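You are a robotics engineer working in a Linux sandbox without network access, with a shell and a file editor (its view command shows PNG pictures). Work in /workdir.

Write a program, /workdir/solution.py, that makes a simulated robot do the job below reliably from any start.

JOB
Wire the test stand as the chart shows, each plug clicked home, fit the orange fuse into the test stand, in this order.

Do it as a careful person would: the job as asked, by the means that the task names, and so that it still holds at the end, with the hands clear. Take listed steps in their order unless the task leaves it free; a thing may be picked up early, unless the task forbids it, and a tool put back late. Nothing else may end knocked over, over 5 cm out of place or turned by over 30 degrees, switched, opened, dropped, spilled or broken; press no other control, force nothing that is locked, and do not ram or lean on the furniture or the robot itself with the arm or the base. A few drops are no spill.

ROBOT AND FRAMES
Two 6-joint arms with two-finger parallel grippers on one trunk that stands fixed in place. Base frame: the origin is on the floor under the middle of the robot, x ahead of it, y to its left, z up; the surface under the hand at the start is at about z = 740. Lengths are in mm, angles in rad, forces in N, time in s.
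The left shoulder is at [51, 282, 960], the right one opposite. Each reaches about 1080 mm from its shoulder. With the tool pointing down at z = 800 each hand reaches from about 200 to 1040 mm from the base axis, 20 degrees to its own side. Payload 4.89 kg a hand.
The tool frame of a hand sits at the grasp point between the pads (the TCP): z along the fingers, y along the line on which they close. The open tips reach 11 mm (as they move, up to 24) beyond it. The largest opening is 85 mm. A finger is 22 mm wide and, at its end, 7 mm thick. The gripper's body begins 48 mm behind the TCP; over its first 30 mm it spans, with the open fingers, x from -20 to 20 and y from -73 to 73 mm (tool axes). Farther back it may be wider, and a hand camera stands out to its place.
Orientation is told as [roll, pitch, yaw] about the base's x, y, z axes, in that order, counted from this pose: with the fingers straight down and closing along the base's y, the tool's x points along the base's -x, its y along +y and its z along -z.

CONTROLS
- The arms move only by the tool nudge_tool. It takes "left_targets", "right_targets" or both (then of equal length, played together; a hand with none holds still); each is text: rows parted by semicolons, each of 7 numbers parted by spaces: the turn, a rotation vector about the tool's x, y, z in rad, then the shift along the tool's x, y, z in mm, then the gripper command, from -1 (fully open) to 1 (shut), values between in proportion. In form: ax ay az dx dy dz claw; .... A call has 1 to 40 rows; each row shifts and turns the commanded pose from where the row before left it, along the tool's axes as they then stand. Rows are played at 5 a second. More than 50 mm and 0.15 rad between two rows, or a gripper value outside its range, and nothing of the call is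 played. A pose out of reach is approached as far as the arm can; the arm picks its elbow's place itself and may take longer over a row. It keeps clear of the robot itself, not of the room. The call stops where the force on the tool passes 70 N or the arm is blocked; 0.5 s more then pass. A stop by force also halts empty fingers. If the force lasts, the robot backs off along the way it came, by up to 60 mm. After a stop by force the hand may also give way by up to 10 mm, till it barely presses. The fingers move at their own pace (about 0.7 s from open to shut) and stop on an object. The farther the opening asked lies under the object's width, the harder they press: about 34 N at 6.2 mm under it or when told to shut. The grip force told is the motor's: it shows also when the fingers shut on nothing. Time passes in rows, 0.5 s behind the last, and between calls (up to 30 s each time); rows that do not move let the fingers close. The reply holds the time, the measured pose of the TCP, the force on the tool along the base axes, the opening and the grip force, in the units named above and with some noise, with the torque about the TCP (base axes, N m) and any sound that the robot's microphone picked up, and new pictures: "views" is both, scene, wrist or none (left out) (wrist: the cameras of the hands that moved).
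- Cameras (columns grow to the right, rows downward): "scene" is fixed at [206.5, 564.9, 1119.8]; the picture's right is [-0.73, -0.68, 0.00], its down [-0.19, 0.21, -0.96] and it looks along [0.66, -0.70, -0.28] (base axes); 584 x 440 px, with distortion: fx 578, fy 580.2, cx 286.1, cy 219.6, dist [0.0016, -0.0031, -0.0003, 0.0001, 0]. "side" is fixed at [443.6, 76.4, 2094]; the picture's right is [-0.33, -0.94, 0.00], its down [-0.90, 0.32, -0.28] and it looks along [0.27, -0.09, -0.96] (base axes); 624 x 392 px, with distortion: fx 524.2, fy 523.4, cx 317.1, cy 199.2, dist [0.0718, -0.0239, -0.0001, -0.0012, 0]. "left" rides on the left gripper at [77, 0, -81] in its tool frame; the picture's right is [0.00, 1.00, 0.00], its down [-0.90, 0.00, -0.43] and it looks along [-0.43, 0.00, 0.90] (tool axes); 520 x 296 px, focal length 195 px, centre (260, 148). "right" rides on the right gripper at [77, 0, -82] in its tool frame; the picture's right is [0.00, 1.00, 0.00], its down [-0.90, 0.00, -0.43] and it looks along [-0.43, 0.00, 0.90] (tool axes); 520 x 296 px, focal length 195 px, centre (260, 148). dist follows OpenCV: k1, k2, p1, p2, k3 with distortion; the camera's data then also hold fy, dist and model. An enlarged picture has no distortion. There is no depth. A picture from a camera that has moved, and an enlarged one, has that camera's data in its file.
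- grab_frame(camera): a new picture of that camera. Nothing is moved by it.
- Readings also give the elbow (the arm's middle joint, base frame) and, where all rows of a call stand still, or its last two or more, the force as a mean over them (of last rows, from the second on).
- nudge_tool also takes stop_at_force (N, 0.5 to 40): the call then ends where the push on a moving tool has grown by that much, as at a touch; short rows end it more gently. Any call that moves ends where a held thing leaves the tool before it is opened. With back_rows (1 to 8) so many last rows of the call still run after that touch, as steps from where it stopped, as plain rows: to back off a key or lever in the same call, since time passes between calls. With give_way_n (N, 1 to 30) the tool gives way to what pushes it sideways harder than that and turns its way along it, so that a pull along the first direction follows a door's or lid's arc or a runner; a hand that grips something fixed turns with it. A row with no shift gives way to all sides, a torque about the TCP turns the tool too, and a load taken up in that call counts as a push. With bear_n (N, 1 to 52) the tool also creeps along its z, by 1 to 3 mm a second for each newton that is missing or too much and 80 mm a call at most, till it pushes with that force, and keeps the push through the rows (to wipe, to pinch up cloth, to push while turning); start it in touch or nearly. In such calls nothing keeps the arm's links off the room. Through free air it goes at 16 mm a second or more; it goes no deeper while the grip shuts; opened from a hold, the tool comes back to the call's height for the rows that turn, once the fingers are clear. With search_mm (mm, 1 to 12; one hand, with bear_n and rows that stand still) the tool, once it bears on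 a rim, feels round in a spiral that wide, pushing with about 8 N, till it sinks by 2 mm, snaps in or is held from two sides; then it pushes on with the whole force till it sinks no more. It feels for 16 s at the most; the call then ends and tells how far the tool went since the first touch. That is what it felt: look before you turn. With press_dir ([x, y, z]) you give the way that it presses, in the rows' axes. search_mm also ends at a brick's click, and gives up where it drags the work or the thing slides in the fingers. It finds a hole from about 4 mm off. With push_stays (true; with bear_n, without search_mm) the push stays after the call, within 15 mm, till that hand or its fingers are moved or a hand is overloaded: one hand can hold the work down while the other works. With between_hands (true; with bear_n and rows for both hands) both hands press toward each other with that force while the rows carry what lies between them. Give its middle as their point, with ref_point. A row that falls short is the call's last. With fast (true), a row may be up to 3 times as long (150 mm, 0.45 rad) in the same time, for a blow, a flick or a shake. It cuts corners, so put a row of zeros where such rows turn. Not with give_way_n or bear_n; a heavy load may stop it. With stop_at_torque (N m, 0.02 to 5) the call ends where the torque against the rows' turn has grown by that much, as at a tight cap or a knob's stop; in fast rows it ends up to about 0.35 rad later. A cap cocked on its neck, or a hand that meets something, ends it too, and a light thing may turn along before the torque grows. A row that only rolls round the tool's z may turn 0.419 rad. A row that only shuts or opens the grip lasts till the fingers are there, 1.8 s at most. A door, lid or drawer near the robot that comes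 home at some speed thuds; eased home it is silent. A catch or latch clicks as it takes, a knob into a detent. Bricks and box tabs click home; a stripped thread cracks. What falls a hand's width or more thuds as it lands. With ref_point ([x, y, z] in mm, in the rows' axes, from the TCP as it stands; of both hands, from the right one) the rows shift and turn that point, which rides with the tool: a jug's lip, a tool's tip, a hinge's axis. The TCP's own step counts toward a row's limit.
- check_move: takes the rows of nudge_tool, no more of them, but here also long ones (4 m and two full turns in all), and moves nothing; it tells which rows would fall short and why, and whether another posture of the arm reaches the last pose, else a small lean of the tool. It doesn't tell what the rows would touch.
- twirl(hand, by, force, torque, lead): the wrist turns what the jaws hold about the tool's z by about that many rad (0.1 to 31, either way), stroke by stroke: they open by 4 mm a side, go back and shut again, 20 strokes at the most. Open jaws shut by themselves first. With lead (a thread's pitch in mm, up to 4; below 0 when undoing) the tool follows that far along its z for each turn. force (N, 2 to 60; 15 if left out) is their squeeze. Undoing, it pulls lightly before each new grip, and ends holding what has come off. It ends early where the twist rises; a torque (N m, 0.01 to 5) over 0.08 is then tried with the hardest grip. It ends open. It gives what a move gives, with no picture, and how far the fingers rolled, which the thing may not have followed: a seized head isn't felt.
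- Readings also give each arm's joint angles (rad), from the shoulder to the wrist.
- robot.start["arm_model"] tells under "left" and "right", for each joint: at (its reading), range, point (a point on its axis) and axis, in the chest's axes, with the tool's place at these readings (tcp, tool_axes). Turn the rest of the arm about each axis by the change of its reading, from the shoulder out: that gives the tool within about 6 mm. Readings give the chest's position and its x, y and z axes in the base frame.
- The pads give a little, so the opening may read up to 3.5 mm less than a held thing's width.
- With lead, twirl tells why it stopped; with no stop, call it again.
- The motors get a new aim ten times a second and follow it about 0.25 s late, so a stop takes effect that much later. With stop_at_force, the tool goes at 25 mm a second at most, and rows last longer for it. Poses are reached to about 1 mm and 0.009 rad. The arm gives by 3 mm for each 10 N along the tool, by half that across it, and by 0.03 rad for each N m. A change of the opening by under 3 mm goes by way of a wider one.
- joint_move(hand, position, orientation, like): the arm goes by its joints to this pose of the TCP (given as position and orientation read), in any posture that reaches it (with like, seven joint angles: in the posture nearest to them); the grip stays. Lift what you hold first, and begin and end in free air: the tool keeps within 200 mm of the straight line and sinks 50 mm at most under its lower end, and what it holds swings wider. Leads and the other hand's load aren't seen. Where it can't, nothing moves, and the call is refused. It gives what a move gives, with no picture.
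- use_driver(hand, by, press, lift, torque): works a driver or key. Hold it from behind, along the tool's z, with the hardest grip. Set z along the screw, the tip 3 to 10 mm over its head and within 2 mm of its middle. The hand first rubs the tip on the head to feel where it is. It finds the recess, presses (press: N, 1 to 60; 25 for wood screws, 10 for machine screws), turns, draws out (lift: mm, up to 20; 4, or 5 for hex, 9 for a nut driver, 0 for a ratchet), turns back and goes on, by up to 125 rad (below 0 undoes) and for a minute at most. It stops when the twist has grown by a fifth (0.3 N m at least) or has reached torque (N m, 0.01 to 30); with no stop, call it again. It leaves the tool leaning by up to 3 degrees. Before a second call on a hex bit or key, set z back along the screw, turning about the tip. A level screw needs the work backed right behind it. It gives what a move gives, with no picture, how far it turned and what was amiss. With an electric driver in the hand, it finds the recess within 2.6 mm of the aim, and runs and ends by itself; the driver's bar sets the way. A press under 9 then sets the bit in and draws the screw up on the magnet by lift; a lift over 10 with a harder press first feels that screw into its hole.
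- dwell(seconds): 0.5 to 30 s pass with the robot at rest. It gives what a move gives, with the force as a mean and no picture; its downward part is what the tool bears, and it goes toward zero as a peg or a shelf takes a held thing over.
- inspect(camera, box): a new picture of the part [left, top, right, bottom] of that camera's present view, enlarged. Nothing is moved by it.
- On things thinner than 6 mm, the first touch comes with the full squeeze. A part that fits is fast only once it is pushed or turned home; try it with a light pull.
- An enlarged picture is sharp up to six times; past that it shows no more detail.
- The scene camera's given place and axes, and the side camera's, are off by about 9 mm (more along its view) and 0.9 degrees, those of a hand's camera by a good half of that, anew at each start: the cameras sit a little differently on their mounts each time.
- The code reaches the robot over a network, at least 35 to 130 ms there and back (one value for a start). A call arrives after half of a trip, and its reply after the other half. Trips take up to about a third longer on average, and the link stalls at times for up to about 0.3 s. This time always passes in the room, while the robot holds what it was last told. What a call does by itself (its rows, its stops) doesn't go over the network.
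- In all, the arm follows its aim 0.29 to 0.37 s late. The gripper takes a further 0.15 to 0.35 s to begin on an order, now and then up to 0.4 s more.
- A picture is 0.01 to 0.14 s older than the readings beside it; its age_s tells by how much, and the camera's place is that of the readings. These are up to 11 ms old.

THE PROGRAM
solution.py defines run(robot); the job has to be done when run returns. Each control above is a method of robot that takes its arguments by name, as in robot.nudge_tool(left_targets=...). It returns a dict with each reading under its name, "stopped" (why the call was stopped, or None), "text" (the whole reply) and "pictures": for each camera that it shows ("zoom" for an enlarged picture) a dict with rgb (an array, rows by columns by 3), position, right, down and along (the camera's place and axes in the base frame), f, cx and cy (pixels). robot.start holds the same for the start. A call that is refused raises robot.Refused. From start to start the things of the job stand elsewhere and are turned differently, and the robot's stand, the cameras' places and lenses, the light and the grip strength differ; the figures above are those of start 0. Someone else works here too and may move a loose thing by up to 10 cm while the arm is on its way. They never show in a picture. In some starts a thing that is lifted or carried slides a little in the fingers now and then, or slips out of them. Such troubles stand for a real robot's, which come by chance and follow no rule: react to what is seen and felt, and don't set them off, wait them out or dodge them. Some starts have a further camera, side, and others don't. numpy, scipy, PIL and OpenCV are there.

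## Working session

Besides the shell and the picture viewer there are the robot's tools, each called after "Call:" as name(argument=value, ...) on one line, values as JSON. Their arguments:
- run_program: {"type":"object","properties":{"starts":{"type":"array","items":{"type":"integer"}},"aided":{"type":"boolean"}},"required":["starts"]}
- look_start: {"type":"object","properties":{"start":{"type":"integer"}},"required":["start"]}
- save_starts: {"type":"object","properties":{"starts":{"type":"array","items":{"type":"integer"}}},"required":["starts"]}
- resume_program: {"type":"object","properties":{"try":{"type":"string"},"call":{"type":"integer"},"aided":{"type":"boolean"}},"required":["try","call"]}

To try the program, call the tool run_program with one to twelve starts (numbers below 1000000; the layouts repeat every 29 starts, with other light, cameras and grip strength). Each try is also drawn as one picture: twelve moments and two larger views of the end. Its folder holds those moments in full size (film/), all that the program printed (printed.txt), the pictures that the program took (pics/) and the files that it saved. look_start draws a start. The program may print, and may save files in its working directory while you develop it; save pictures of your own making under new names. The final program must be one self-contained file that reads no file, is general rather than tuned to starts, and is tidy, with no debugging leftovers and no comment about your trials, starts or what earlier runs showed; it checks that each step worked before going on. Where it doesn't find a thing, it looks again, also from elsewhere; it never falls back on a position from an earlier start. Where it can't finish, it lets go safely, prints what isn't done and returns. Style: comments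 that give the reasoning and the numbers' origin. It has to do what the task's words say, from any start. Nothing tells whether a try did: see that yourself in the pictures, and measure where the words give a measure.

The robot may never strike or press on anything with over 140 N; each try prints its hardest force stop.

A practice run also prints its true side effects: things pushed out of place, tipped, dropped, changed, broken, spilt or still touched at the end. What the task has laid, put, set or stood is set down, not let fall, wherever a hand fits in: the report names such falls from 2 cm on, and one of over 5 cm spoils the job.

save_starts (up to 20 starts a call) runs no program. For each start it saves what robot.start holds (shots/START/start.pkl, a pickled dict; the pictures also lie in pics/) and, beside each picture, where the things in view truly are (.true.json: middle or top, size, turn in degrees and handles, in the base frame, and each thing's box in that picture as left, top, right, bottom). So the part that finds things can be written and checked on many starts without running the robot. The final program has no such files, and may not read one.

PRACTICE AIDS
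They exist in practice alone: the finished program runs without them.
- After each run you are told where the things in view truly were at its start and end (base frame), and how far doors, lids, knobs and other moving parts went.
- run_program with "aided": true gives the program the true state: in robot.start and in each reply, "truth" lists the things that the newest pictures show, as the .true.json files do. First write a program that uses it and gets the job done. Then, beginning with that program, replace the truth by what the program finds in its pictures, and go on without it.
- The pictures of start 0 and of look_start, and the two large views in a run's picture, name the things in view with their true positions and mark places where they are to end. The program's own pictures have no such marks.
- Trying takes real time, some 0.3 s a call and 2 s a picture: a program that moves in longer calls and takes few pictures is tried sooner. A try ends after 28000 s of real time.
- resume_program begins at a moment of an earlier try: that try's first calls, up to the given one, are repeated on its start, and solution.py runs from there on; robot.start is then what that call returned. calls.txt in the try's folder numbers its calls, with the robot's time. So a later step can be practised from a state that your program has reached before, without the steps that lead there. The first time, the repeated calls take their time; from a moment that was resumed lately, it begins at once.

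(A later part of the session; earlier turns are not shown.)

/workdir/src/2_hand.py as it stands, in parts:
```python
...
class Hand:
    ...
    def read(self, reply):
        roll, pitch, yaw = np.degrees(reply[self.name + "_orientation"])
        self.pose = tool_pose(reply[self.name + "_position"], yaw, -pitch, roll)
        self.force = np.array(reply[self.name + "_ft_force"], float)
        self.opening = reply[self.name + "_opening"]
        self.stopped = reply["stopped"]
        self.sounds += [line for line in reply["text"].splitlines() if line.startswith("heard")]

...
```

Call:
run_program(starts=[0,7,16], aided=true)

```text
start 0: the program crashed; ended at 15 s after 11 calls; force stops 0; side effects: none; picture: runs/007_start0/film.png
truly, at the start (base frame, mm): red patch lead middle [750.0, -165.0, 743.0]; red patch plug middle [764.0, -57.0, 746.0], turned 158.0 degrees; red patch plug middle [802.0, -69.0, 746.0], turned -13.0 degrees; blue patch lead middle [791.0, 89.0, 743.0]; blue patch plug middle [747.0, 190.0, 746.0], turned 18.0 degrees; blue patch plug middle [786.0, 199.0, 746.0], turned -169.0 degrees; yellow patch lead middle [817.0, -361.0, 743.0]; yellow patch plug middle [765.0, -266.0, 746.0], turned 180.0 degrees; yellow patch plug middle [803.0, -253.0, 746.0], turned -171.0 degrees; test stand middle [916.0, -76.0, 790.0], turned -90.0 degrees; orange fuse middle [863.0, 244.0, 753.0], turned 174.0 degrees; fuse board middle [868.0, 284.0, 748.0], turned -87.0 degrees
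truly, at the end (base frame, mm): red patch lead middle [750.0, -165.0, 743.0]; red patch plug middle [764.0, -57.0, 746.0], turned 158.0 degrees; red patch plug middle [802.0, -69.0, 746.0], turned -13.0 degrees; blue patch lead middle [791.0, 89.0, 743.0]; blue patch plug middle [747.0, 190.0, 746.0], turned 18.0 degrees; blue patch plug middle [786.0, 199.0, 746.0], turned -169.0 degrees; yellow patch lead middle [817.0, -361.0, 743.0]; yellow patch plug middle [765.0, -266.0, 746.0], turned 180.0 degrees; yellow patch plug middle [803.0, -253.0, 746.0], turned -171.0 degrees; test stand middle [916.0, -76.0, 790.0], turned -90.0 degrees; orange fuse middle [863.0, 244.0, 753.0], turned 174.0 degrees; fuse board middle [868.0, 284.0, 748.0], turned -87.0 degrees; wiring chart middle [1143.0, -35.0, 873.0], turned -79.0 degrees
real 15 cpu 2
Traceback (most recent call last):
  File "solution.py", line 455, in run
    try:_run(rec)
        ~~~~^^^^^
  File "solution.py", line 438, in run
    J.calibrate()
    ~~~~~~~~~~~^^
  File "solution.py", line 424, in calibrate
    self.view_from(hand, target, away, yaw, roll * hand.side)
    ~~~~~~~~~~~~~~^^^^^^^^^^^^^^^^^^^^^^^^^^^^^^^^^^^^^^^^^^^
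  File "solution.py", line 395, in view_from
    return self.travel(hand, frame)
           ~~~~~~~~~~~^^^^^^^^^^^^^
  File "solution.py", line 379, in travel
    if not hand.move(self.over(hand.pose), self.over(goal), goal, rest=SETTLE):
           ~~~~~~~~~^^^^^^^^^^^^^^^^^^^^^^^^^^^^^^^^^^^^^^^^^^^^^^^^^^^^^^^^^^
  File "solution.py", line 230, in move
    self.read(self.robot.nudge_tool(**{self.name + "_targets": text}, **options))
              ~~~~~~~~~~~~~~~~~~~~~^^^^^^^^^^^^^^^^^^^^^^^^^^^^^^^^^^^^^^^^^^^^^
  File "solution.py", line 449, in f
    r=getattr(s.r,n)(**kw);s.log.append((n,kw,s.strip(r)));s.truth=r.get('truth',s.truth);return r
Refused: row 2 steps farther than a row can; nothing moved

start 7: the program crashed; ended at 16 s after 11 calls; force stops 0; side effects: none; picture: runs/007_start7/film.png
truly, at the start (base frame, mm): red patch lead middle [688.0, -206.0, 743.0]; red patch plug middle [736.0, -108.0, 746.0], turned 139.0 degrees; red patch plug middle [768.0, -132.0, 746.0], turned -32.0 degrees; blue patch lead middle [732.0, 17.0, 743.0]; blue patch plug middle [755.0, 125.0, 746.0], turned -17.0 degrees; blue patch plug middle [792.0, 110.0, 746.0], turned 156.0 degrees; yellow patch lead middle [800.0, -461.0, 743.0]; yellow patch plug middle [732.0, -376.0, 746.0], turned -174.0 degrees; yellow patch plug middle [767.0, -357.0, 746.0], turned -160.0 degrees; test stand middle [898.0, -146.0, 790.0], turned -88.0 degrees
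truly, at the end (base frame, mm): red patch lead middle [688.0, -206.0, 743.0]; red patch plug middle [736.0, -108.0, 746.0], turned 139.0 degrees; red patch plug middle [768.0, -132.0, 746.0], turned -32.0 degrees; blue patch lead middle [732.0, 17.0, 743.0]; blue patch plug middle [755.0, 125.0, 746.0], turned -17.0 degrees; blue patch plug middle [792.0, 110.0, 746.0], turned 156.0 degrees; yellow patch lead middle [800.0, -461.0, 743.0]; yellow patch plug middle [732.0, -376.0, 746.0], turned -174.0 degrees; yellow patch plug middle [767.0, -357.0, 746.0], turned -160.0 degrees; test stand middle [898.0, -146.0, 790.0], turned -88.0 degrees; orange fuse middle [915.0, 131.0, 753.0], turned -114.0 degrees; fuse board middle [940.0, 169.0, 748.0], turned -96.0 degrees; wiring chart middle [1136.0, -119.0, 873.0], turned -96.0 degrees
real 16 cpu 2
Traceback (most recent call last):
  File "solution.py", line 455, in run
    try:_run(rec)
        ~~~~^^^^^
  File "solution.py", line 438, in run
    J.calibrate()
    ~~~~~~~~~~~^^
  File "solution.py", line 424, in calibrate
    self.view_from(hand, target, away, yaw, roll * hand.side)
    ~~~~~~~~~~~~~~^^^^^^^^^^^^^^^^^^^^^^^^^^^^^^^^^^^^^^^^^^^
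  File "solution.py", line 395, in view_from
    return self.travel(hand, frame)
           ~~~~~~~~~~~^^^^^^^^^^^^^
  File "solution.py", line 379, in travel
    if not hand.move(self.over(hand.pose), self.over(goal), goal, rest=SETTLE):
           ~~~~~~~~~^^^^^^^^^^^^^^^^^^^^^^^^^^^^^^^^^^^^^^^^^^^^^^^^^^^^^^^^^^
  File "solution.py", line 230, in move
    self.read(self.robot.nudge_tool(**{self.name + "_targets": text}, **options))
              ~~~~~~~~~~~~~~~~~~~~~^^^^^^^^^^^^^^^^^^^^^^^^^^^^^^^^^^^^^^^^^^^^^
  File "solution.py", line 449, in f
    r=getattr(s.r,n)(**kw);s.log.append((n,kw,s.strip(r)));s.truth=r.get('truth',s.truth);return r
Refused: row 2 steps farther than a row can; nothing moved

start 16: the program crashed; ended at 36 s after 22 calls; force stops 0; side effects: none; picture: runs/007_start16/film.png
truly, at the start (base frame, mm): red patch lead middle [737.0, -130.0, 743.0]; red patch plug middle [723.0, -22.0, 746.0], turned 172.0 degrees; red patch plug middle [763.0, -24.0, 746.0], turned 1.0 degrees; blue patch lead middle [831.0, 178.0, 743.0]; blue patch plug middle [745.0, 248.0, 746.0], turned -141.0 degrees; blue patch plug middle [776.0, 273.0, 746.0], turned -146.0 degrees; yellow patch lead middle [765.0, -441.0, 743.0]; yellow patch plug middle [739.0, -335.0, 746.0], turned 161.0 degrees; yellow patch plug middle [779.0, -333.0, 746.0], turned 175.0 degrees; test stand middle [889.0, -97.0, 790.0], turned -92.0 degrees; orange fuse middle [717.0, 309.0, 745.0], turned 84.0 degrees
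truly, at the end (base frame, mm): red patch lead middle [737.0, -130.0, 743.0]; red patch plug middle [723.0, -22.0, 746.0], turned 172.0 degrees; red patch plug middle [763.0, -24.0, 746.0], turned 1.0 degrees; blue patch lead middle [831.0, 178.0, 743.0]; blue patch plug middle [745.0, 248.0, 746.0], turned -141.0 degrees; blue patch plug middle [776.0, 273.0, 746.0], turned -146.0 degrees; yellow patch lead middle [765.0, -441.0, 743.0]; yellow patch plug middle [739.0, -335.0, 746.0], turned 161.0 degrees; yellow patch plug middle [779.0, -333.0, 746.0], turned 175.0 degrees; test stand middle [889.0, -97.0, 790.0], turned -92.0 degrees; wiring chart middle [1076.0, -70.0, 873.0], turned -88.0 degrees; orange fuse middle [717.0, 309.0, 745.0], turned 84.0 degrees
real 35 cpu 2
Traceback (most recent call last):
  File "solution.py", line 455, in run
    try:_run(rec)
        ~~~~^^^^^
  File "solution.py", line 438, in run
    J.calibrate()
    ~~~~~~~~~~~^^
  File "solution.py", line 424, in calibrate
    self.view_from(hand, target, away, yaw, roll * hand.side)
    ~~~~~~~~~~~~~~^^^^^^^^^^^^^^^^^^^^^^^^^^^^^^^^^^^^^^^^^^^
  File "solution.py", line 395, in view_from
    return self.travel(hand, frame)
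           ~~~~~~~~~~~^^^^^^^^^^^^^
  File "solution.py", line 379, in travel
    if not hand.move(self.over(hand.pose), self.over(goal), goal, rest=SETTLE):
           ~~~~~~~~~^^^^^^^^^^^^^^^^^^^^^^^^^^^^^^^^^^^^^^^^^^^^^^^^^^^^^^^^^^
  File "solution.py", line 230, in move
    self.read(self.robot.nudge_tool(**{self.name + "_targets": text}, **options))
              ~~~~~~~~~~~~~~~~~~~~~^^^^^^^^^^^^^^^^^^^^^^^^^^^^^^^^^^^^^^^^^^^^^
  File "solution.py", line 449, in f
    r=getattr(s.r,n)(**kw);s.log.append((n,kw,s.strip(r)));s.truth=r.get('truth',s.truth);return r
Refused: row 2 steps farther than a row can; nothing moved
```

View /workdir/v/a.png

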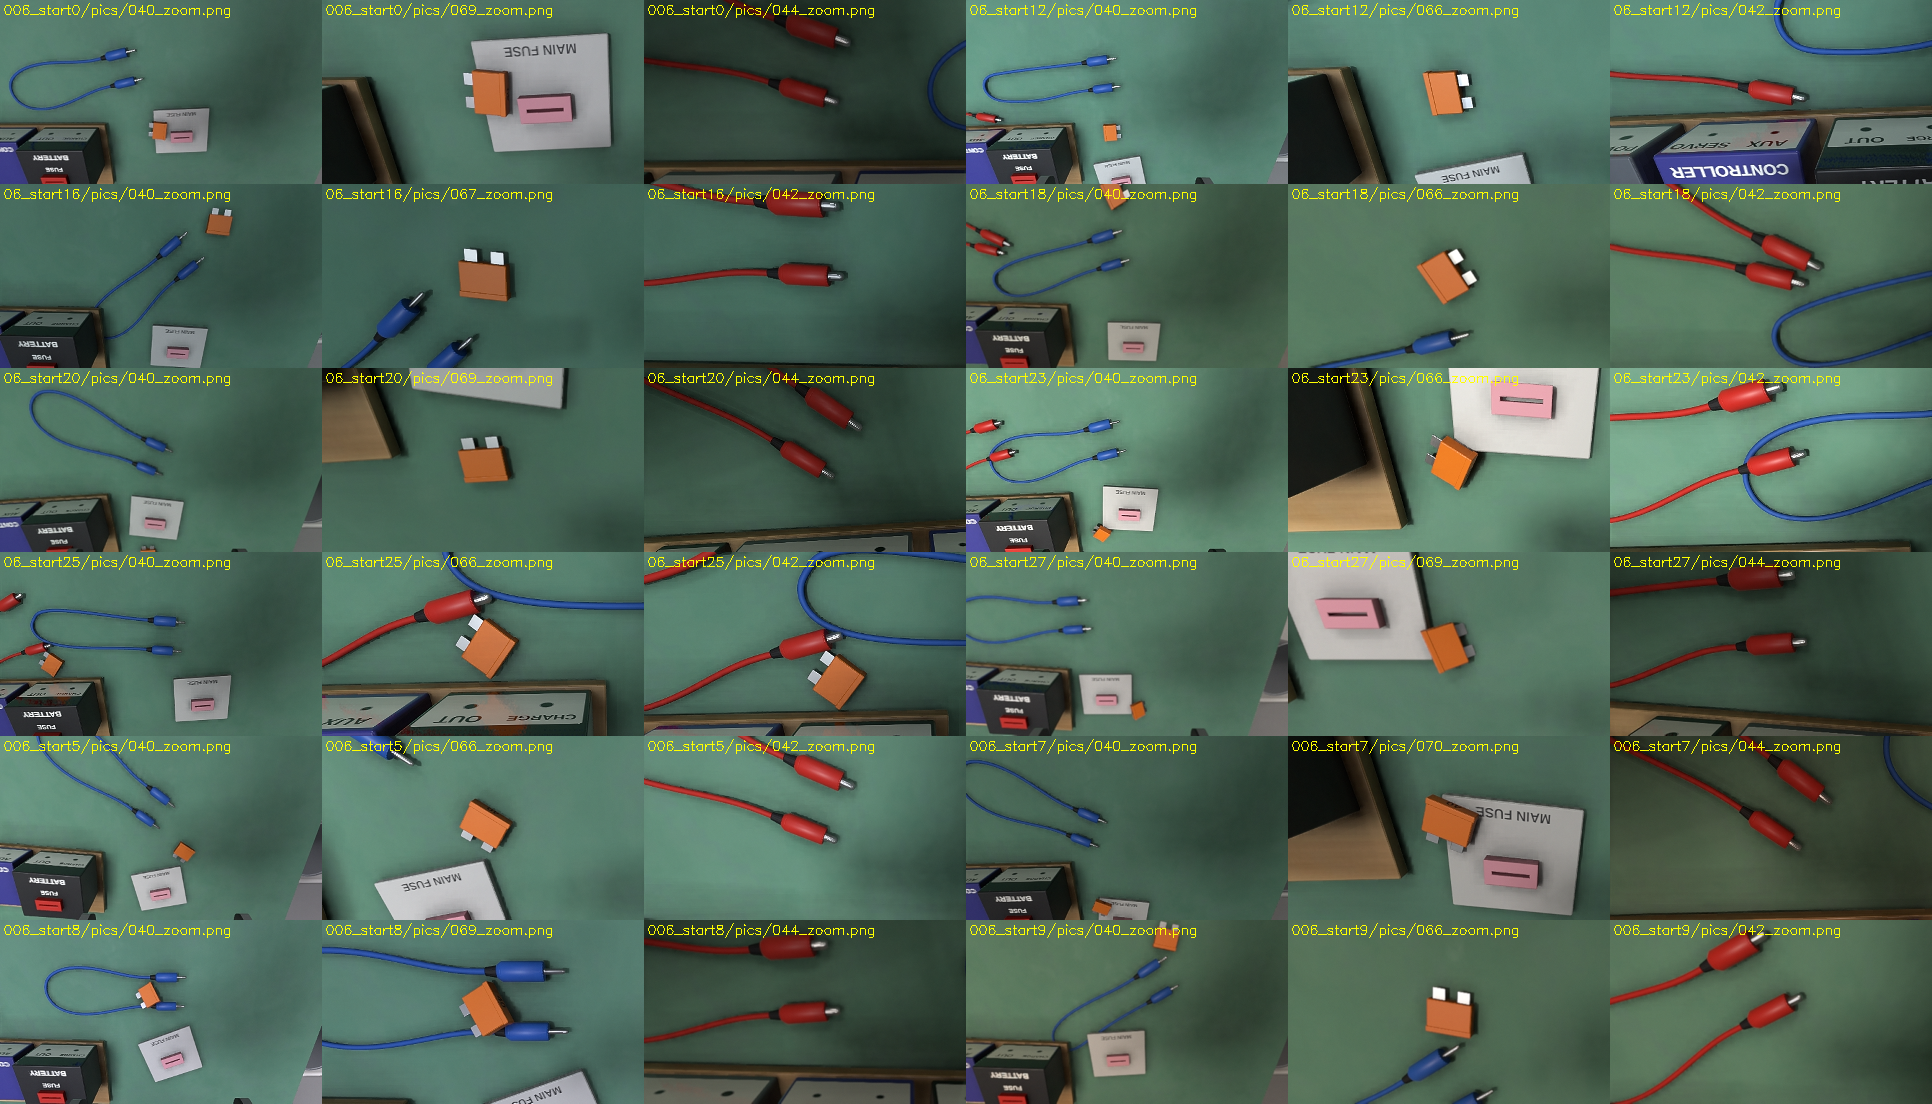

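```bash
cd /workdir && ls && cat src/1_model.py src/2_hand.py
```

```text
base.py
cal0.pkl
dev_rec.py
e1.py
g2.py
g3.py
g4.py
g5.py
geo.py
mont.py
pics
rp.py
runs
shots
solution.py
src
start0
stats.py
t1.py
t2.py
t3.py
v
"""Wire the test stand as its chart shows, then fit the orange fuse.

The painted sockets of the stand serve as a target that fixes both the stand's place and the
mounts of the hand cameras. Each plug, and last the fuse, is then measured from three sides,
gripped where the fingers are free, measured again in the hand, pushed home and tried with a
light pull. What can't be gripped as it lies is first moved to where it can.

Lengths are in mm, forces in N, angles in degrees unless rad is said. Poses are 4 x 4 matrices.
"""
from collections import namedtuple
from itertools import combinations, product

import cv2
import numpy as np
from scipy.optimize import least_squares
from scipy.spatial.transform import Rotation

# ---- The things, as measured in enlarged pictures ----------------------------------------------
# Stand frame: origin on the table under the middle of the socket face, x into the stand,
# y to the left, z up.
NOMINAL_TABLE = 740.0
SOCKETS = {"CHARGE": 203.0, "OUT": 161.0, "AUX": 103.0, "SERVO": 63.0,
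           "POWER": 7.0, "SIGNAL": -35.0, "MOTOR": -77.0, "IN": -137.0}
SOCKET_Z = 42.1
HOLES = np.array([[0.0, y, SOCKET_Z] for y in SOCKETS.values()])
HOLDER = np.array([46.2, 182.0, 100.0])      # middle of the slot's mouth; the slot runs along y
STAND_BOXES = [((-3, -235, 0), (122, 235, 16)),         # board
               ((0, 138, 16), (72, 226, 91)),           # battery
               ((38, 165, 91), (55, 199, 100)),         # fuse holder
               ((0, -163, 16), (90, 124, 70)),          # controller, driver, motor terminal
               ((25, -90, 70), (90, 20, 88)),           # cooling fins
               ((0, -230, 16), (120, -95, 85))]         # motor and its lever
WALL_Y = -580.0                                         # the table ends at a wall on the right
UP = np.array([0.0, 0.0, 1.0])


class Setback(Exception):
    """A step did not work, but may if it is begun again with a fresh look."""


class GiveUp(Exception):
    """The job can't be finished."""


# ---- Geometry ----------------------------------------------------------------------------------
def pose(turn=np.eye(3), at=(0, 0, 0)):
    result = np.eye(4)
    result[:3, :3], result[:3, 3] = turn, at
    return result


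def offset(six):
    """The pose of a shift (mm) and a rotation vector (degrees)."""
    return pose(Rotation.from_rotvec(np.array(six[3:], float), degrees=True).as_matrix(), six[:3])


def shifted(frame, by):
    return pose(frame[:3, :3], frame[:3, 3] + by)


def to_world(frame, points):
    return np.asarray(points, float) @ frame[:3, :3].T + frame[:3, 3]


def to_local(frame, points):
    return (np.asarray(points, float) - frame[:3, 3]) @ frame[:3, :3]


def unit(vector):
    return vector / np.linalg.norm(vector, axis=-1, keepdims=True)


def wrap(angle):
    return (angle + 180.0) % 360.0 - 180.0


def heading(vector):
    return np.degrees(np.arctan2(vector[1], vector[0]))


def level(yaw, at=(0, 0, 0)):
    return offset([*at, 0, 0, yaw])


FINGERS_DOWN = np.diag([-1.0, 1.0, -1.0])


def tool_pose(at, yaw=0.0, tilt=0.0, roll=0.0):
    """A hand pose. With tilt > 0 the fingers point away from the camera's side, toward yaw."""
    turn = Rotation.from_euler("xyz", [roll, -tilt, yaw], degrees=True).as_matrix()
    return pose(turn @ FINGERS_DOWN, at)


def tool_angles(frame):
    roll, pitch, yaw = Rotation.from_matrix(frame[:3, :3] @ FINGERS_DOWN).as_euler("xyz", True)
    return np.array([yaw, -pitch, roll])


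def grid(*axes):
    return np.stack(np.meshgrid(*axes, indexing="ij"), -1)


def corners(low, high):
    return np.array(list(product(*zip(low, high))), float)


def box_distance(points, low, high):
    """Distance of points from a box along its worst axis; below 0 inside."""
    return np.maximum(np.subtract(low, points), points - np.asarray(high)).max(-1)


# ---- Pictures ----------------------------------------------------------------------------------
PICTURE = np.array([520.0, 296.0])
CLEAR_ROWS = 176             # the open fingers fill a hand camera's picture below this row
AIM_ROW_ANGLE = 14.0         # so targets are put this far above the optical axis


class View:
    """A picture with its camera. `told` is the camera pose as given, `frame` the corrected one."""

    def __init__(self, picture, fix):
        axes = Rotation.from_matrix(np.array([picture[k] for k in ("right", "down", "along")]).T)
        self.told = pose(axes.as_matrix(), picture["position"])
        self.frame = self.told @ fix
        self.f = picture["f"]
        self.centre = np.array([picture["cx"], picture["cy"]]) - 0.5    # pixel middles are whole
        self.rgb = np.asarray(picture["rgb"], np.float32)

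    def project(self, points, frame=None):
        local = to_local(self.frame if frame is None else frame, points)
        return self.centre + self.f * local[..., :2] / np.maximum(local[..., 2:], 1.0)

    def onto_level(self, pixels, z):
        """Where the rays of these pixels meet the height z."""
        flat = (pixels - self.centre) / self.f
        rays = np.concatenate([flat, np.ones_like(flat[..., :1])], -1) @ self.frame[:3, :3].T
        return self.frame[:3, 3] + rays * (z - self.frame[2, 3]) / rays[..., 2:]

    def scale(self, point):
        """Pixels per mm at a point."""
        return self.f / to_local(self.frame, point)[2]

    def sample(self, image, points, outside=0.0):
        return sample(image, self.project(points), outside)


def sample(image, pixels, outside=0.0):
    maps = pixels.reshape(pixels.shape[0], -1, 2).astype(np.float32)
    values = cv2.remap(image, maps, None, cv2.INTER_LINEAR, borderValue=(outside,) * 3)
    return values.reshape(pixels.shape[:-1] + image.shape[2:])


# ---- An arm with its hand and camera -----------------------------------------------------------
WIDEST = 85.0
TRAVEL = 140.0               # TCP height at which fingers and camera clear the 100 mm stand
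MAX_ROWS = 40
SETTLE = 4                   # still rows until the arm has stopped creeping, before a picture


class Hand:
    def __init__(self, robot, name):
        self.robot, self.name = robot, name
        self.side = 1 if name == "left" else -1
        self.width = WIDEST                     # the opening asked for
        self.sounds = []
        self.read(robot.start)
        self.fix = np.eye(4)                    # told camera pose -> true one
        view = View(robot.start["pictures"][name], self.fix)
        self.mount = np.linalg.inv(self.pose) @ view.told
        self.f = view.f
        self.measure_arm(robot.start["arm_model"][name], robot.start["chest position"])

    def measure_arm(self, model, chest):
        """Link lengths of this arm, whose shoulder, elbow and first wrist axes are parallel."""
        base, shoulder, _, elbow, wrist1, wrist2, wrist3 = np.array(model["point"]) + chest
        across, toward = np.array(model["axis"][1]), np.array(model["axis"][5])
        self.base = base
        self.long_arm = sum(np.linalg.norm(np.cross(link, across))
                            for link in (elbow - shoulder, wrist1 - elbow))
        self.sideways = (wrist2 - base) @ across
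        self.wrist_link = abs((wrist3 - wrist2) @ toward)
        self.tool_link = abs((np.add(model["tcp"], chest) - wrist2) @ np.array(model["axis"][6]))
        self.spin_limit = np.degrees(model["range"][6][1])

    def read(self, reply):
        roll, pitch, yaw = np.degrees(reply[self.name + "_orientation"])
        self.pose = tool_pose(reply[self.name + "_position"], yaw, -pitch, roll)
        self.force = np.array(reply[self.name + "_ft_force"], float)
        self.opening = reply[self.name + "_opening"]
        self.stopped = reply["stopped"]
        self.sounds += [line for line in reply["text"].splitlines() if line.startswith("heard")]

    def posture(self, frame):
        """For a tool pose: mm of reach to spare, the last joint's angle, the first wrist joint."""
        wrist = frame[:3, 3] - self.tool_link * frame[:3, 2] - self.base
        pan = np.arctan2(wrist[1], wrist[0]) - np.arcsin(self.sideways / np.hypot(*wrist[:2]))
        across = np.array([-np.sin(pan), np.cos(pan), 0.0])
        link = unit(np.cross(frame[:3, 2], across))
        first = wrist - self.wrist_link * link - self.sideways * across
        spin = np.degrees(np.arctan2(-frame[:3, 1] @ link, -frame[:3, 0] @ link))
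        return self.long_arm - np.linalg.norm(first), spin, self.base + first

    def angles(self, frame):
        """Yaw, tilt and roll, with the yaw unwrapped so that a turn keeps off the joint's stop."""
        angles, spin = tool_angles(frame), self.posture(frame)[1]
        angles[0] = spin + wrap(angles[0] - spin)
        return angles

    def rows(self, waypoints, step, turn):
        claw = 1.0 - 2.0 * self.width / WIDEST
        rows, last = [], self.pose
        for goal in waypoints:
            first, final = (np.r_[p[:3, 3], self.angles(p)] for p in (last, goal))
            way = final - first
            count = max(1, np.linalg.norm(way[:3]) / step, np.linalg.norm(way[3:]) / turn)
            for state in np.linspace(first, final, int(np.ceil(count)) + 1)[1:]:
                here = tool_pose(state[:3], *state[3:])
                change = np.linalg.inv(last) @ here
                rows.append([*Rotation.from_matrix(change[:3, :3]).as_rotvec(),
                             *change[:3, 3], claw])
                last = here
        return rows

    def move(self, *waypoints, step=40.0, turn=7.0, rest=0, **options):
        """Go through the waypoints, reckoned from the measured pose. False if stopped."""
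        rows = self.rows(waypoints, step, turn)
        rows += [[0.0] * 6 + [1.0 - 2.0 * self.width / WIDEST]] * rest
        for first in range(0, len(rows), MAX_ROWS):
            text = ";".join(" ".join(f"{v:.5f}" for v in row) for row in rows[first:][:MAX_ROWS])
            self.read(self.robot.nudge_tool(**{self.name + "_targets": text}, **options))
            if self.stopped:
                return False
        return True

    def shift(self, by, **options):
        return self.move(shifted(self.pose, by), **options)

    def grip(self, width):
        self.width = width
        self.move(rest=1)

    def camera(self):
        return self.pose @ self.mount @ self.fix

    def look(self, target, zoom):
        """An enlarged picture round a point."""
        local = to_local(self.camera(), target)
        size = PICTURE / zoom
        middle = PICTURE / 2 + self.f * local[:2] / max(local[2], 1.0)
        corner = np.clip(middle - size / 2, 0, PICTURE - size)
        box = [int(v) for v in (*corner, *(corner + size))]
        return View(self.robot.inspect(camera=self.name, box=box)["pictures"]["zoom"], self.fix)

    def pose_at(self, view):
        """The tool pose by the camera's place, which agrees with the pictures to 0.1 mm."""
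        return view.told @ np.linalg.inv(self.mount)

    def aim(self, camera_at, target, yaw=0.0, roll=0.0):
        """The tool pose that puts the camera at a place, with the target clear of the fingers."""
        ahead = to_local(level(yaw, camera_at), target)
        built_in = np.degrees(np.arcsin(-self.mount[0, 2]))
        tilt = np.degrees(np.arctan2(ahead[0], -ahead[2])) + AIM_ROW_ANGLE - built_in
        frame = tool_pose((0, 0, 0), yaw, tilt, roll)
        return shifted(frame, camera_at - frame[:3, :3] @ self.mount[:3, 3])
```

```bash
cd /workdir && cat src/3_stand.py src/6_job.py e1.py dev_rec.py rp.py t1.py mont.py
```

```text
# ---- Finding the stand -------------------------------------------------------------------------
def disc(radius):
    reach = np.arange(-np.ceil(radius), np.ceil(radius) + 1)
    return (np.linalg.norm(grid(reach, reach), axis=-1) <= radius).astype(np.uint8)


def find_holes(view, stand, slack):
    """Pixels of small dark spots with pale all round, within slack of the row of sockets."""
    per_mm = 3
    ys = np.arange(-215 - 6 * slack, 215 + 6 * slack, 1 / per_mm)
    zs = np.arange(-slack - 8, slack + 8, 1 / per_mm) + SOCKET_Z
    face = to_world(stand, grid([0.0], ys, zs)[0])
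    grey = cv2.GaussianBlur(view.sample(view.rgb.mean(-1), face), (0, 0), 0.35 * per_mm)
    # The holes are 4.6 and 6.6 mm wide; the plates are plain for 10 mm round them.
    ring = disc(7 * per_mm)
    inner = np.pad(disc(5.5 * per_mm), (len(ring) - len(disc(5.5 * per_mm))) // 2)
    pale = cv2.erode(grey, ring - inner, borderValue=0)
    depth = (1 - cv2.dilate(grey, disc(per_mm)) / (pale + 1)) * (pale > 20)
    count, labels = cv2.connectedComponents((depth > 0.25).astype(np.uint8))
    found = []
    for label in range(1, count):
        row, column = np.argwhere(labels == label).mean(0).round().astype(int)
        half = len(inner) // 2
        window = np.s_[row - half:row + half + 1, column - half:column + half + 1]
        if grey[window].shape != inner.shape:
            continue
        # Only the rim's half-way level counts, so reflections inside the hole don't.
        darkness = (pale[row, column] - grey[window]) / (pale[row, column] - grey[row, column])
        weight = np.clip((darkness - 0.25) / 0.4, 0, 1) * inner
        found.append(view.project(np.tensordot(weight, face[window], 2) / weight.sum()))
    return np.reshape(found, (-1, 2))


def match_row(points, z):
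    """The stand pose that puts at least six sockets on these points, or None."""
    spots = points[:, 0] + 1j * points[:, 1]
    model = 1j * HOLES[:, 1]
    best, result = 5.0, None
    for a, b in product(spots, repeat=2):
        for i, j in combinations(range(len(model)), 2):
            # The uncalibrated camera's height may be off enough to stretch the row by 6 %.
            factor = (a - b) / (model[i] - model[j])
            if abs(abs(factor) - 1) > 0.06 or abs(np.angle(factor, deg=True)) > 40:
                continue
            origin = a - factor * model[i]
            miss = np.abs((origin + factor * model)[:, None] - spots).min(1)
            score = np.clip(1 - (miss / 4) ** 2, 0, 1).sum()
            if score > best:
                best = score
                result = level(np.angle(factor, deg=True), (origin.real, origin.imag, z))
    return result


def pair_holes(view, stand, slack):
    """The sockets seen in a view, as (points in the stand frame, pixels)."""
    pixels = find_holes(view, stand, slack)
    if not len(pixels):
        return HOLES[:0], pixels
    world = to_world(stand, HOLES)
    miss = np.linalg.norm(view.project(world)[:, None] - pixels, axis=-1)
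    seen = miss.min(1) < slack * view.scale(world.mean(0))
    return HOLES[seen], pixels[miss.argmin(1)[seen]]


def adjust(stand, sightings, hands):
    """Stand pose and camera fixes that best explain (hand, view, points, pixels) sightings."""
    # The mounts are off by about 5 mm (more along the view) and 0.5 degrees
    # and a hole is found to about 0.25 pixels.
    spread = np.r_[[30.0] * 4, np.tile([4.0, 4.0, 9.0, 0.4, 0.4, 0.4], len(hands))]

    def unpack(x):
        fixes = {hand: offset(x[4 + 6 * i:10 + 6 * i]) for i, hand in enumerate(hands)}
        return stand @ level(x[3], x[:3]), fixes

    def misses(x):
        place, fixes = unpack(x)
        return np.concatenate([
            (view.project(to_world(place, points), view.told @ fixes[hand]) - pixels).ravel()
            for hand, view, points, pixels in sightings])

    x = least_squares(lambda x: np.r_[misses(x) / 0.25, x / spread], np.zeros(len(spread)),
                      loss="soft_l1", f_scale=2.0).x
    return *unpack(x), np.median(np.abs(misses(x)))


# ---- The job -----------------------------------------------------------------------------------
class Job:
    def __init__(self, robot):
        self.robot = robot
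        self.hands = self.left, self.right = Hand(robot, "left"), Hand(robot, "right")
        self.active = None
        self.stand = level(0, (850, -70, NOMINAL_TABLE))     # only to aim the first look

    @property
    def table(self):
        return self.stand[2, 3]

    # -- Getting about --
    def spare_reach(self, hand, frame):
        """mm of reach to spare at a tool pose; below 0 also at the joint's stop or the wall."""
        spare, spin, wrist = hand.posture(frame)
        off_wall = to_local(self.stand, wrist)[1] - WALL_Y - 70     # the joint's housing
        return spare if abs(spin) < hand.spin_limit - 8 and off_wall > 0 else -1.0

    def over(self, frame, height=TRAVEL):
        return shifted(frame, UP * max(0.0, self.table + height - frame[2, 3]))

    def travel(self, hand, goal):
        """Take the empty hand to a pose, by a way that is above everything on the table."""
        if self.active is not hand:
            self.park()
            self.active = hand
        if not hand.move(self.over(hand.pose), self.over(goal), goal, rest=SETTLE):
            raise Setback(f"the {hand.name} arm was stopped: {hand.stopped}")

    def park(self):
        """Draw back the arm that was at work (at first, both), so that the other has room."""
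        for hand in self.hands if self.active is None else [self.active]:
            hand.move(self.over(hand.pose), tool_pose((450, 300 * hand.side, self.table + 280)))

    def view_from(self, hand, target, camera_offset, yaw=0.0, roll=0.0):
        """Bring the camera to an offset from the target, or as near to that as the arm reaches."""
        hand.width = WIDEST
        camera_at = target + camera_offset
        back = unit((hand.base - camera_at) * [1, 1, 0])
        for retreat in range(0, 400, 10):
            frame = self.over(hand.aim(camera_at + retreat * back, target, yaw, roll))
            if self.spare_reach(hand, frame) > 15:
                return self.travel(hand, frame)
        raise Setback("no view in reach")

    # -- The stand --
    def find_stand(self):
        for hand, y in ((self.left, 0), (self.right, -150), (self.left, 150)):
            guess = level(0, (850, y - 70, self.table))
            middle = to_world(guess, (0, 70, SOCKET_Z))
            self.view_from(hand, middle, (-260, 0, 190))
            points = []
            for along in (-180, 0, 180):
                view = hand.look(middle + (0, along, 0), 2.5)
                points += list(view.onto_level(find_holes(view, guess, 45), middle[2]))
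            found = match_row(np.reshape(points, (-1, 3)), self.table)
            if found is not None:
                self.stand = found
                return
        raise GiveUp("the test stand was not found")

    def calibrate(self):
        """Fix stand and camera mounts together. Only turns between views tell them apart."""
        views = []
        for hand, middle in ((self.left, 100), (self.right, -40)):
            for bearing, rise, roll, along in ((0, 100, 0, 30), (-40, 135, -15, 0),
                                               (-10, 175, 20, -30), (35, 125, -10, 0),
                                               (15, 170, -20, 0)):
                yaw = heading(self.stand[:3, 0]) + bearing * hand.side
                target = to_world(self.stand, (0, middle + along * hand.side, SOCKET_Z))
                away = to_world(level(yaw), (-np.sqrt(215 ** 2 - rise ** 2), 0, rise))
                self.view_from(hand, target, away, yaw, roll * hand.side)
                view = hand.look(target, 2.2)
                views.append((hand, view))
        for slack in (18, 6):
            sightings = [(hand, view, *pair_holes(view, self.stand, slack)) for hand, view in views]
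            self.stand, fixes, miss = adjust(self.stand, sightings, self.hands)
            for hand, view in views:
                hand.fix, view.frame = fixes[hand], view.told @ fixes[hand]
        print("stand", self.stand[:3, 3].round(1), round(heading(self.stand[:3, 0]), 2), "miss", round(miss, 2), [len(s[2]) for s in sightings])


def run(robot):
    J=Job(robot)
    J.find_stand()
    J.calibrate()

import pickle, time
np.set_printoptions(precision=2,suppress=True,linewidth=160)
class Recorder:
    def __init__(s,robot):
        s.r=robot;s.Refused=robot.Refused;s.start=robot.start;s.log=[('start',{},s.strip(robot.start))];s.truth=robot.start.get('truth')
    def strip(s,r):
        r=dict(r);r['pictures']={c:{k:v for k,v in p.items() if k!='rgb'} for c,p in r.get('pictures',{}).items()};return r
    def __getattr__(s,n):
        def f(**kw):
            r=getattr(s.r,n)(**kw);s.log.append((n,kw,s.strip(r)));s.truth=r.get('truth',s.truth);return r
        return f
    def save(s): pickle.dump(s.log,open('log.pkl','wb'))
_run=run
def run(robot):
    rec=Recorder(robot);t=time.time()
    try:_run(rec)
    finally:
        rec.save();print('real',round(time.time()-t),'cpu',round(time.process_time()))
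import pickle,glob,os,sys,cv2,numpy as np
from mont import mont
np.set_printoptions(precision=2,suppress=True,linewidth=170)
def source(): return ''.join(open(f).read() for f in sorted(glob.glob('/workdir/src/*.py')))
class End(BaseException): pass
def load(run):
    log=pickle.load(open(run+'/log.pkl','rb'));files=sorted(glob.glob(run+'/pics/*.png'),key=lambda f:int(os.path.basename(f).split('_')[0]))
    by={}
    for f in files: by.setdefault(f.rsplit('_',1)[1][:-4],[]).append(f)
    for n,kw,r in log:
        for c,p in r['pictures'].items(): p['file']=by[c].pop(0)
    return log
def pic(p): return dict(p,rgb=cv2.imread(p['file'])[...,::-1].copy())
class Replay:
    class Refused(Exception):pass
    def __init__(s,run):
        s.log=load(run);s.i=0;s.start=s.fill(s.log[0][2]);s.truth=s.start.get('truth')
    def fill(s,r): return dict(r,pictures={c:pic(p) for c,p in r['pictures'].items()})
    def __getattr__(s,n):
        def f(**kw):
            s.i+=1
            if s.i>=len(s.log) or s.log[s.i][0]!=n: raise End(s.i)
            s.truth=s.log[s.i][2].get('truth',s.truth)
            return s.fill(s.log[s.i][2])
        return f
from rp import *
exec(source())
_adj=adjust;S={}
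def adjust(stand,s,hands):
    S[cur]=(stand,s,hands);return _adj(stand,s,hands)
for run in sorted(glob.glob('runs/006_*')):
    cur=run;R=Replay(run);J=Job(R);J.find_stand();J.calibrate()
    stand,s,hands=S[run]
    for h in hands:
        ss=[x for x in s if x[0] is h and len(x[2])]
        def misses(x): return np.concatenate([(v.centre+(v.project(to_world(stand@level(x[3],x[:3]),P),v.told@offset(x[4:10]))-v.centre)*(1+x[10]/100*useF)-px).ravel() for _,v,P,px in ss])
        for useF in (0,):
            r=least_squares(lambda x:np.r_[misses(x)/.25,x/np.r_[[30]*4,4,4,4,.5,.5,.5,1]],np.zeros(11))
            p=stand@level(r.x[3],r.x[:3]);cov=np.sqrt(np.diag(np.linalg.inv(r.jac.T@r.jac)))
            print('  ',run[-7:],h.name[0],p[:3,3],round(heading(p[:3,0]),2),r.x[4:10],'rms',round(misses(r.x).std(),2),cov[:7])
import sys,cv2,numpy as np
def mont(files,out,cols=3,scale=1,labels=None):
    ims=[cv2.imread(f) if isinstance(f,str) else f for f in files]
    ims=[cv2.resize(i,None,fx=scale,fy=scale,interpolation=cv2.INTER_CUBIC) for i in ims]
    h=max(i.shape[0] for i in ims);w=max(i.shape[1] for i in ims)
    rows=(len(ims)+cols-1)//cols
    M=np.zeros((rows*h,cols*w,3),np.uint8)
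    for k,i in enumerate(ims):
        M[k//cols*h:k//cols*h+i.shape[0],k%cols*w:k%cols*w+i.shape[1]]=i
        l=labels[k] if labels else (files[k][-28:] if isinstance(files[k],str) else str(k))
        cv2.putText(M,l,(k%cols*w+3,k//cols*h+14),0,.45,(0,255,255),1)
    cv2.imwrite(out,M)
if __name__=='__main__':
    mont(sys.argv[4:],sys.argv[1],int(sys.argv[2]),float(sys.argv[3]))
```

```bash
cd /workdir && python3 - <<'E'
s=open('src/2_hand.py').read()
s=s.replace("count = max(1, np.linalg.norm(way[:3]) / step, np.linalg.norm(way[3:]) / turn)","count = max(1, np.linalg.norm(way[:3]) / step, np.abs(way[3:]).sum() / turn)")
s=s.replace("step=40.0, turn=7.0","step=40.0, turn=8.4")
open('src/2_hand.py','w').write(s)
E
cat src/*.py e1.py dev_rec.py > solution.py; ls runs; ls runs/006_start0 runs/006_start0/pics; nproc; free -g
```

```text
003_start0
004_start0
005_start0
006_start0
006_start12
006_start16
006_start18
006_start20
006_start23
006_start25
006_start27
006_start5
006_start7
006_start8
006_start9
007_start0
007_start16
007_start7
runs/006_start0:
calls.txt
film
film.png
log.pkl
pics
printed.txt
solution.py

runs/006_start0/pics:
000_left.json
000_left.png
000_right.json
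000_right.png
000_scene.json
000_scene.png
000_side.json
000_side.png
005_zoom.json
005_zoom.png
006_zoom.json
006_zoom.png
007_zoom.json
007_zoom.png
009_zoom.json
009_zoom.png
012_zoom.json
012_zoom.png
014_zoom.json
014_zoom.png
017_zoom.json
017_zoom.png
021_zoom.json
021_zoom.png
023_zoom.json
023_zoom.png
026_zoom.json
026_zoom.png
028_zoom.json
028_zoom.png
031_zoom.json
031_zoom.png
033_zoom.json
033_zoom.png
037_zoom.json
037_zoom.png
040_zoom.json
040_zoom.png
044_zoom.json
044_zoom.png
046_zoom.json
046_zoom.png
048_zoom.json
048_zoom.png
052_zoom.json
052_zoom.png
055_zoom.json
055_zoom.png
057_zoom.json
057_zoom.png
061_zoom.json
061_zoom.png
063_zoom.json
063_zoom.png
065_zoom.json
065_zoom.png
069_zoom.json
069_zoom.png
072_zoom.json
072_zoom.png
074_zoom.json
074_zoom.png
2
               total        used        free      shared  buff/cache   available
Mem:               3           0           3           0           0           3
Swap:              0           0           0
```

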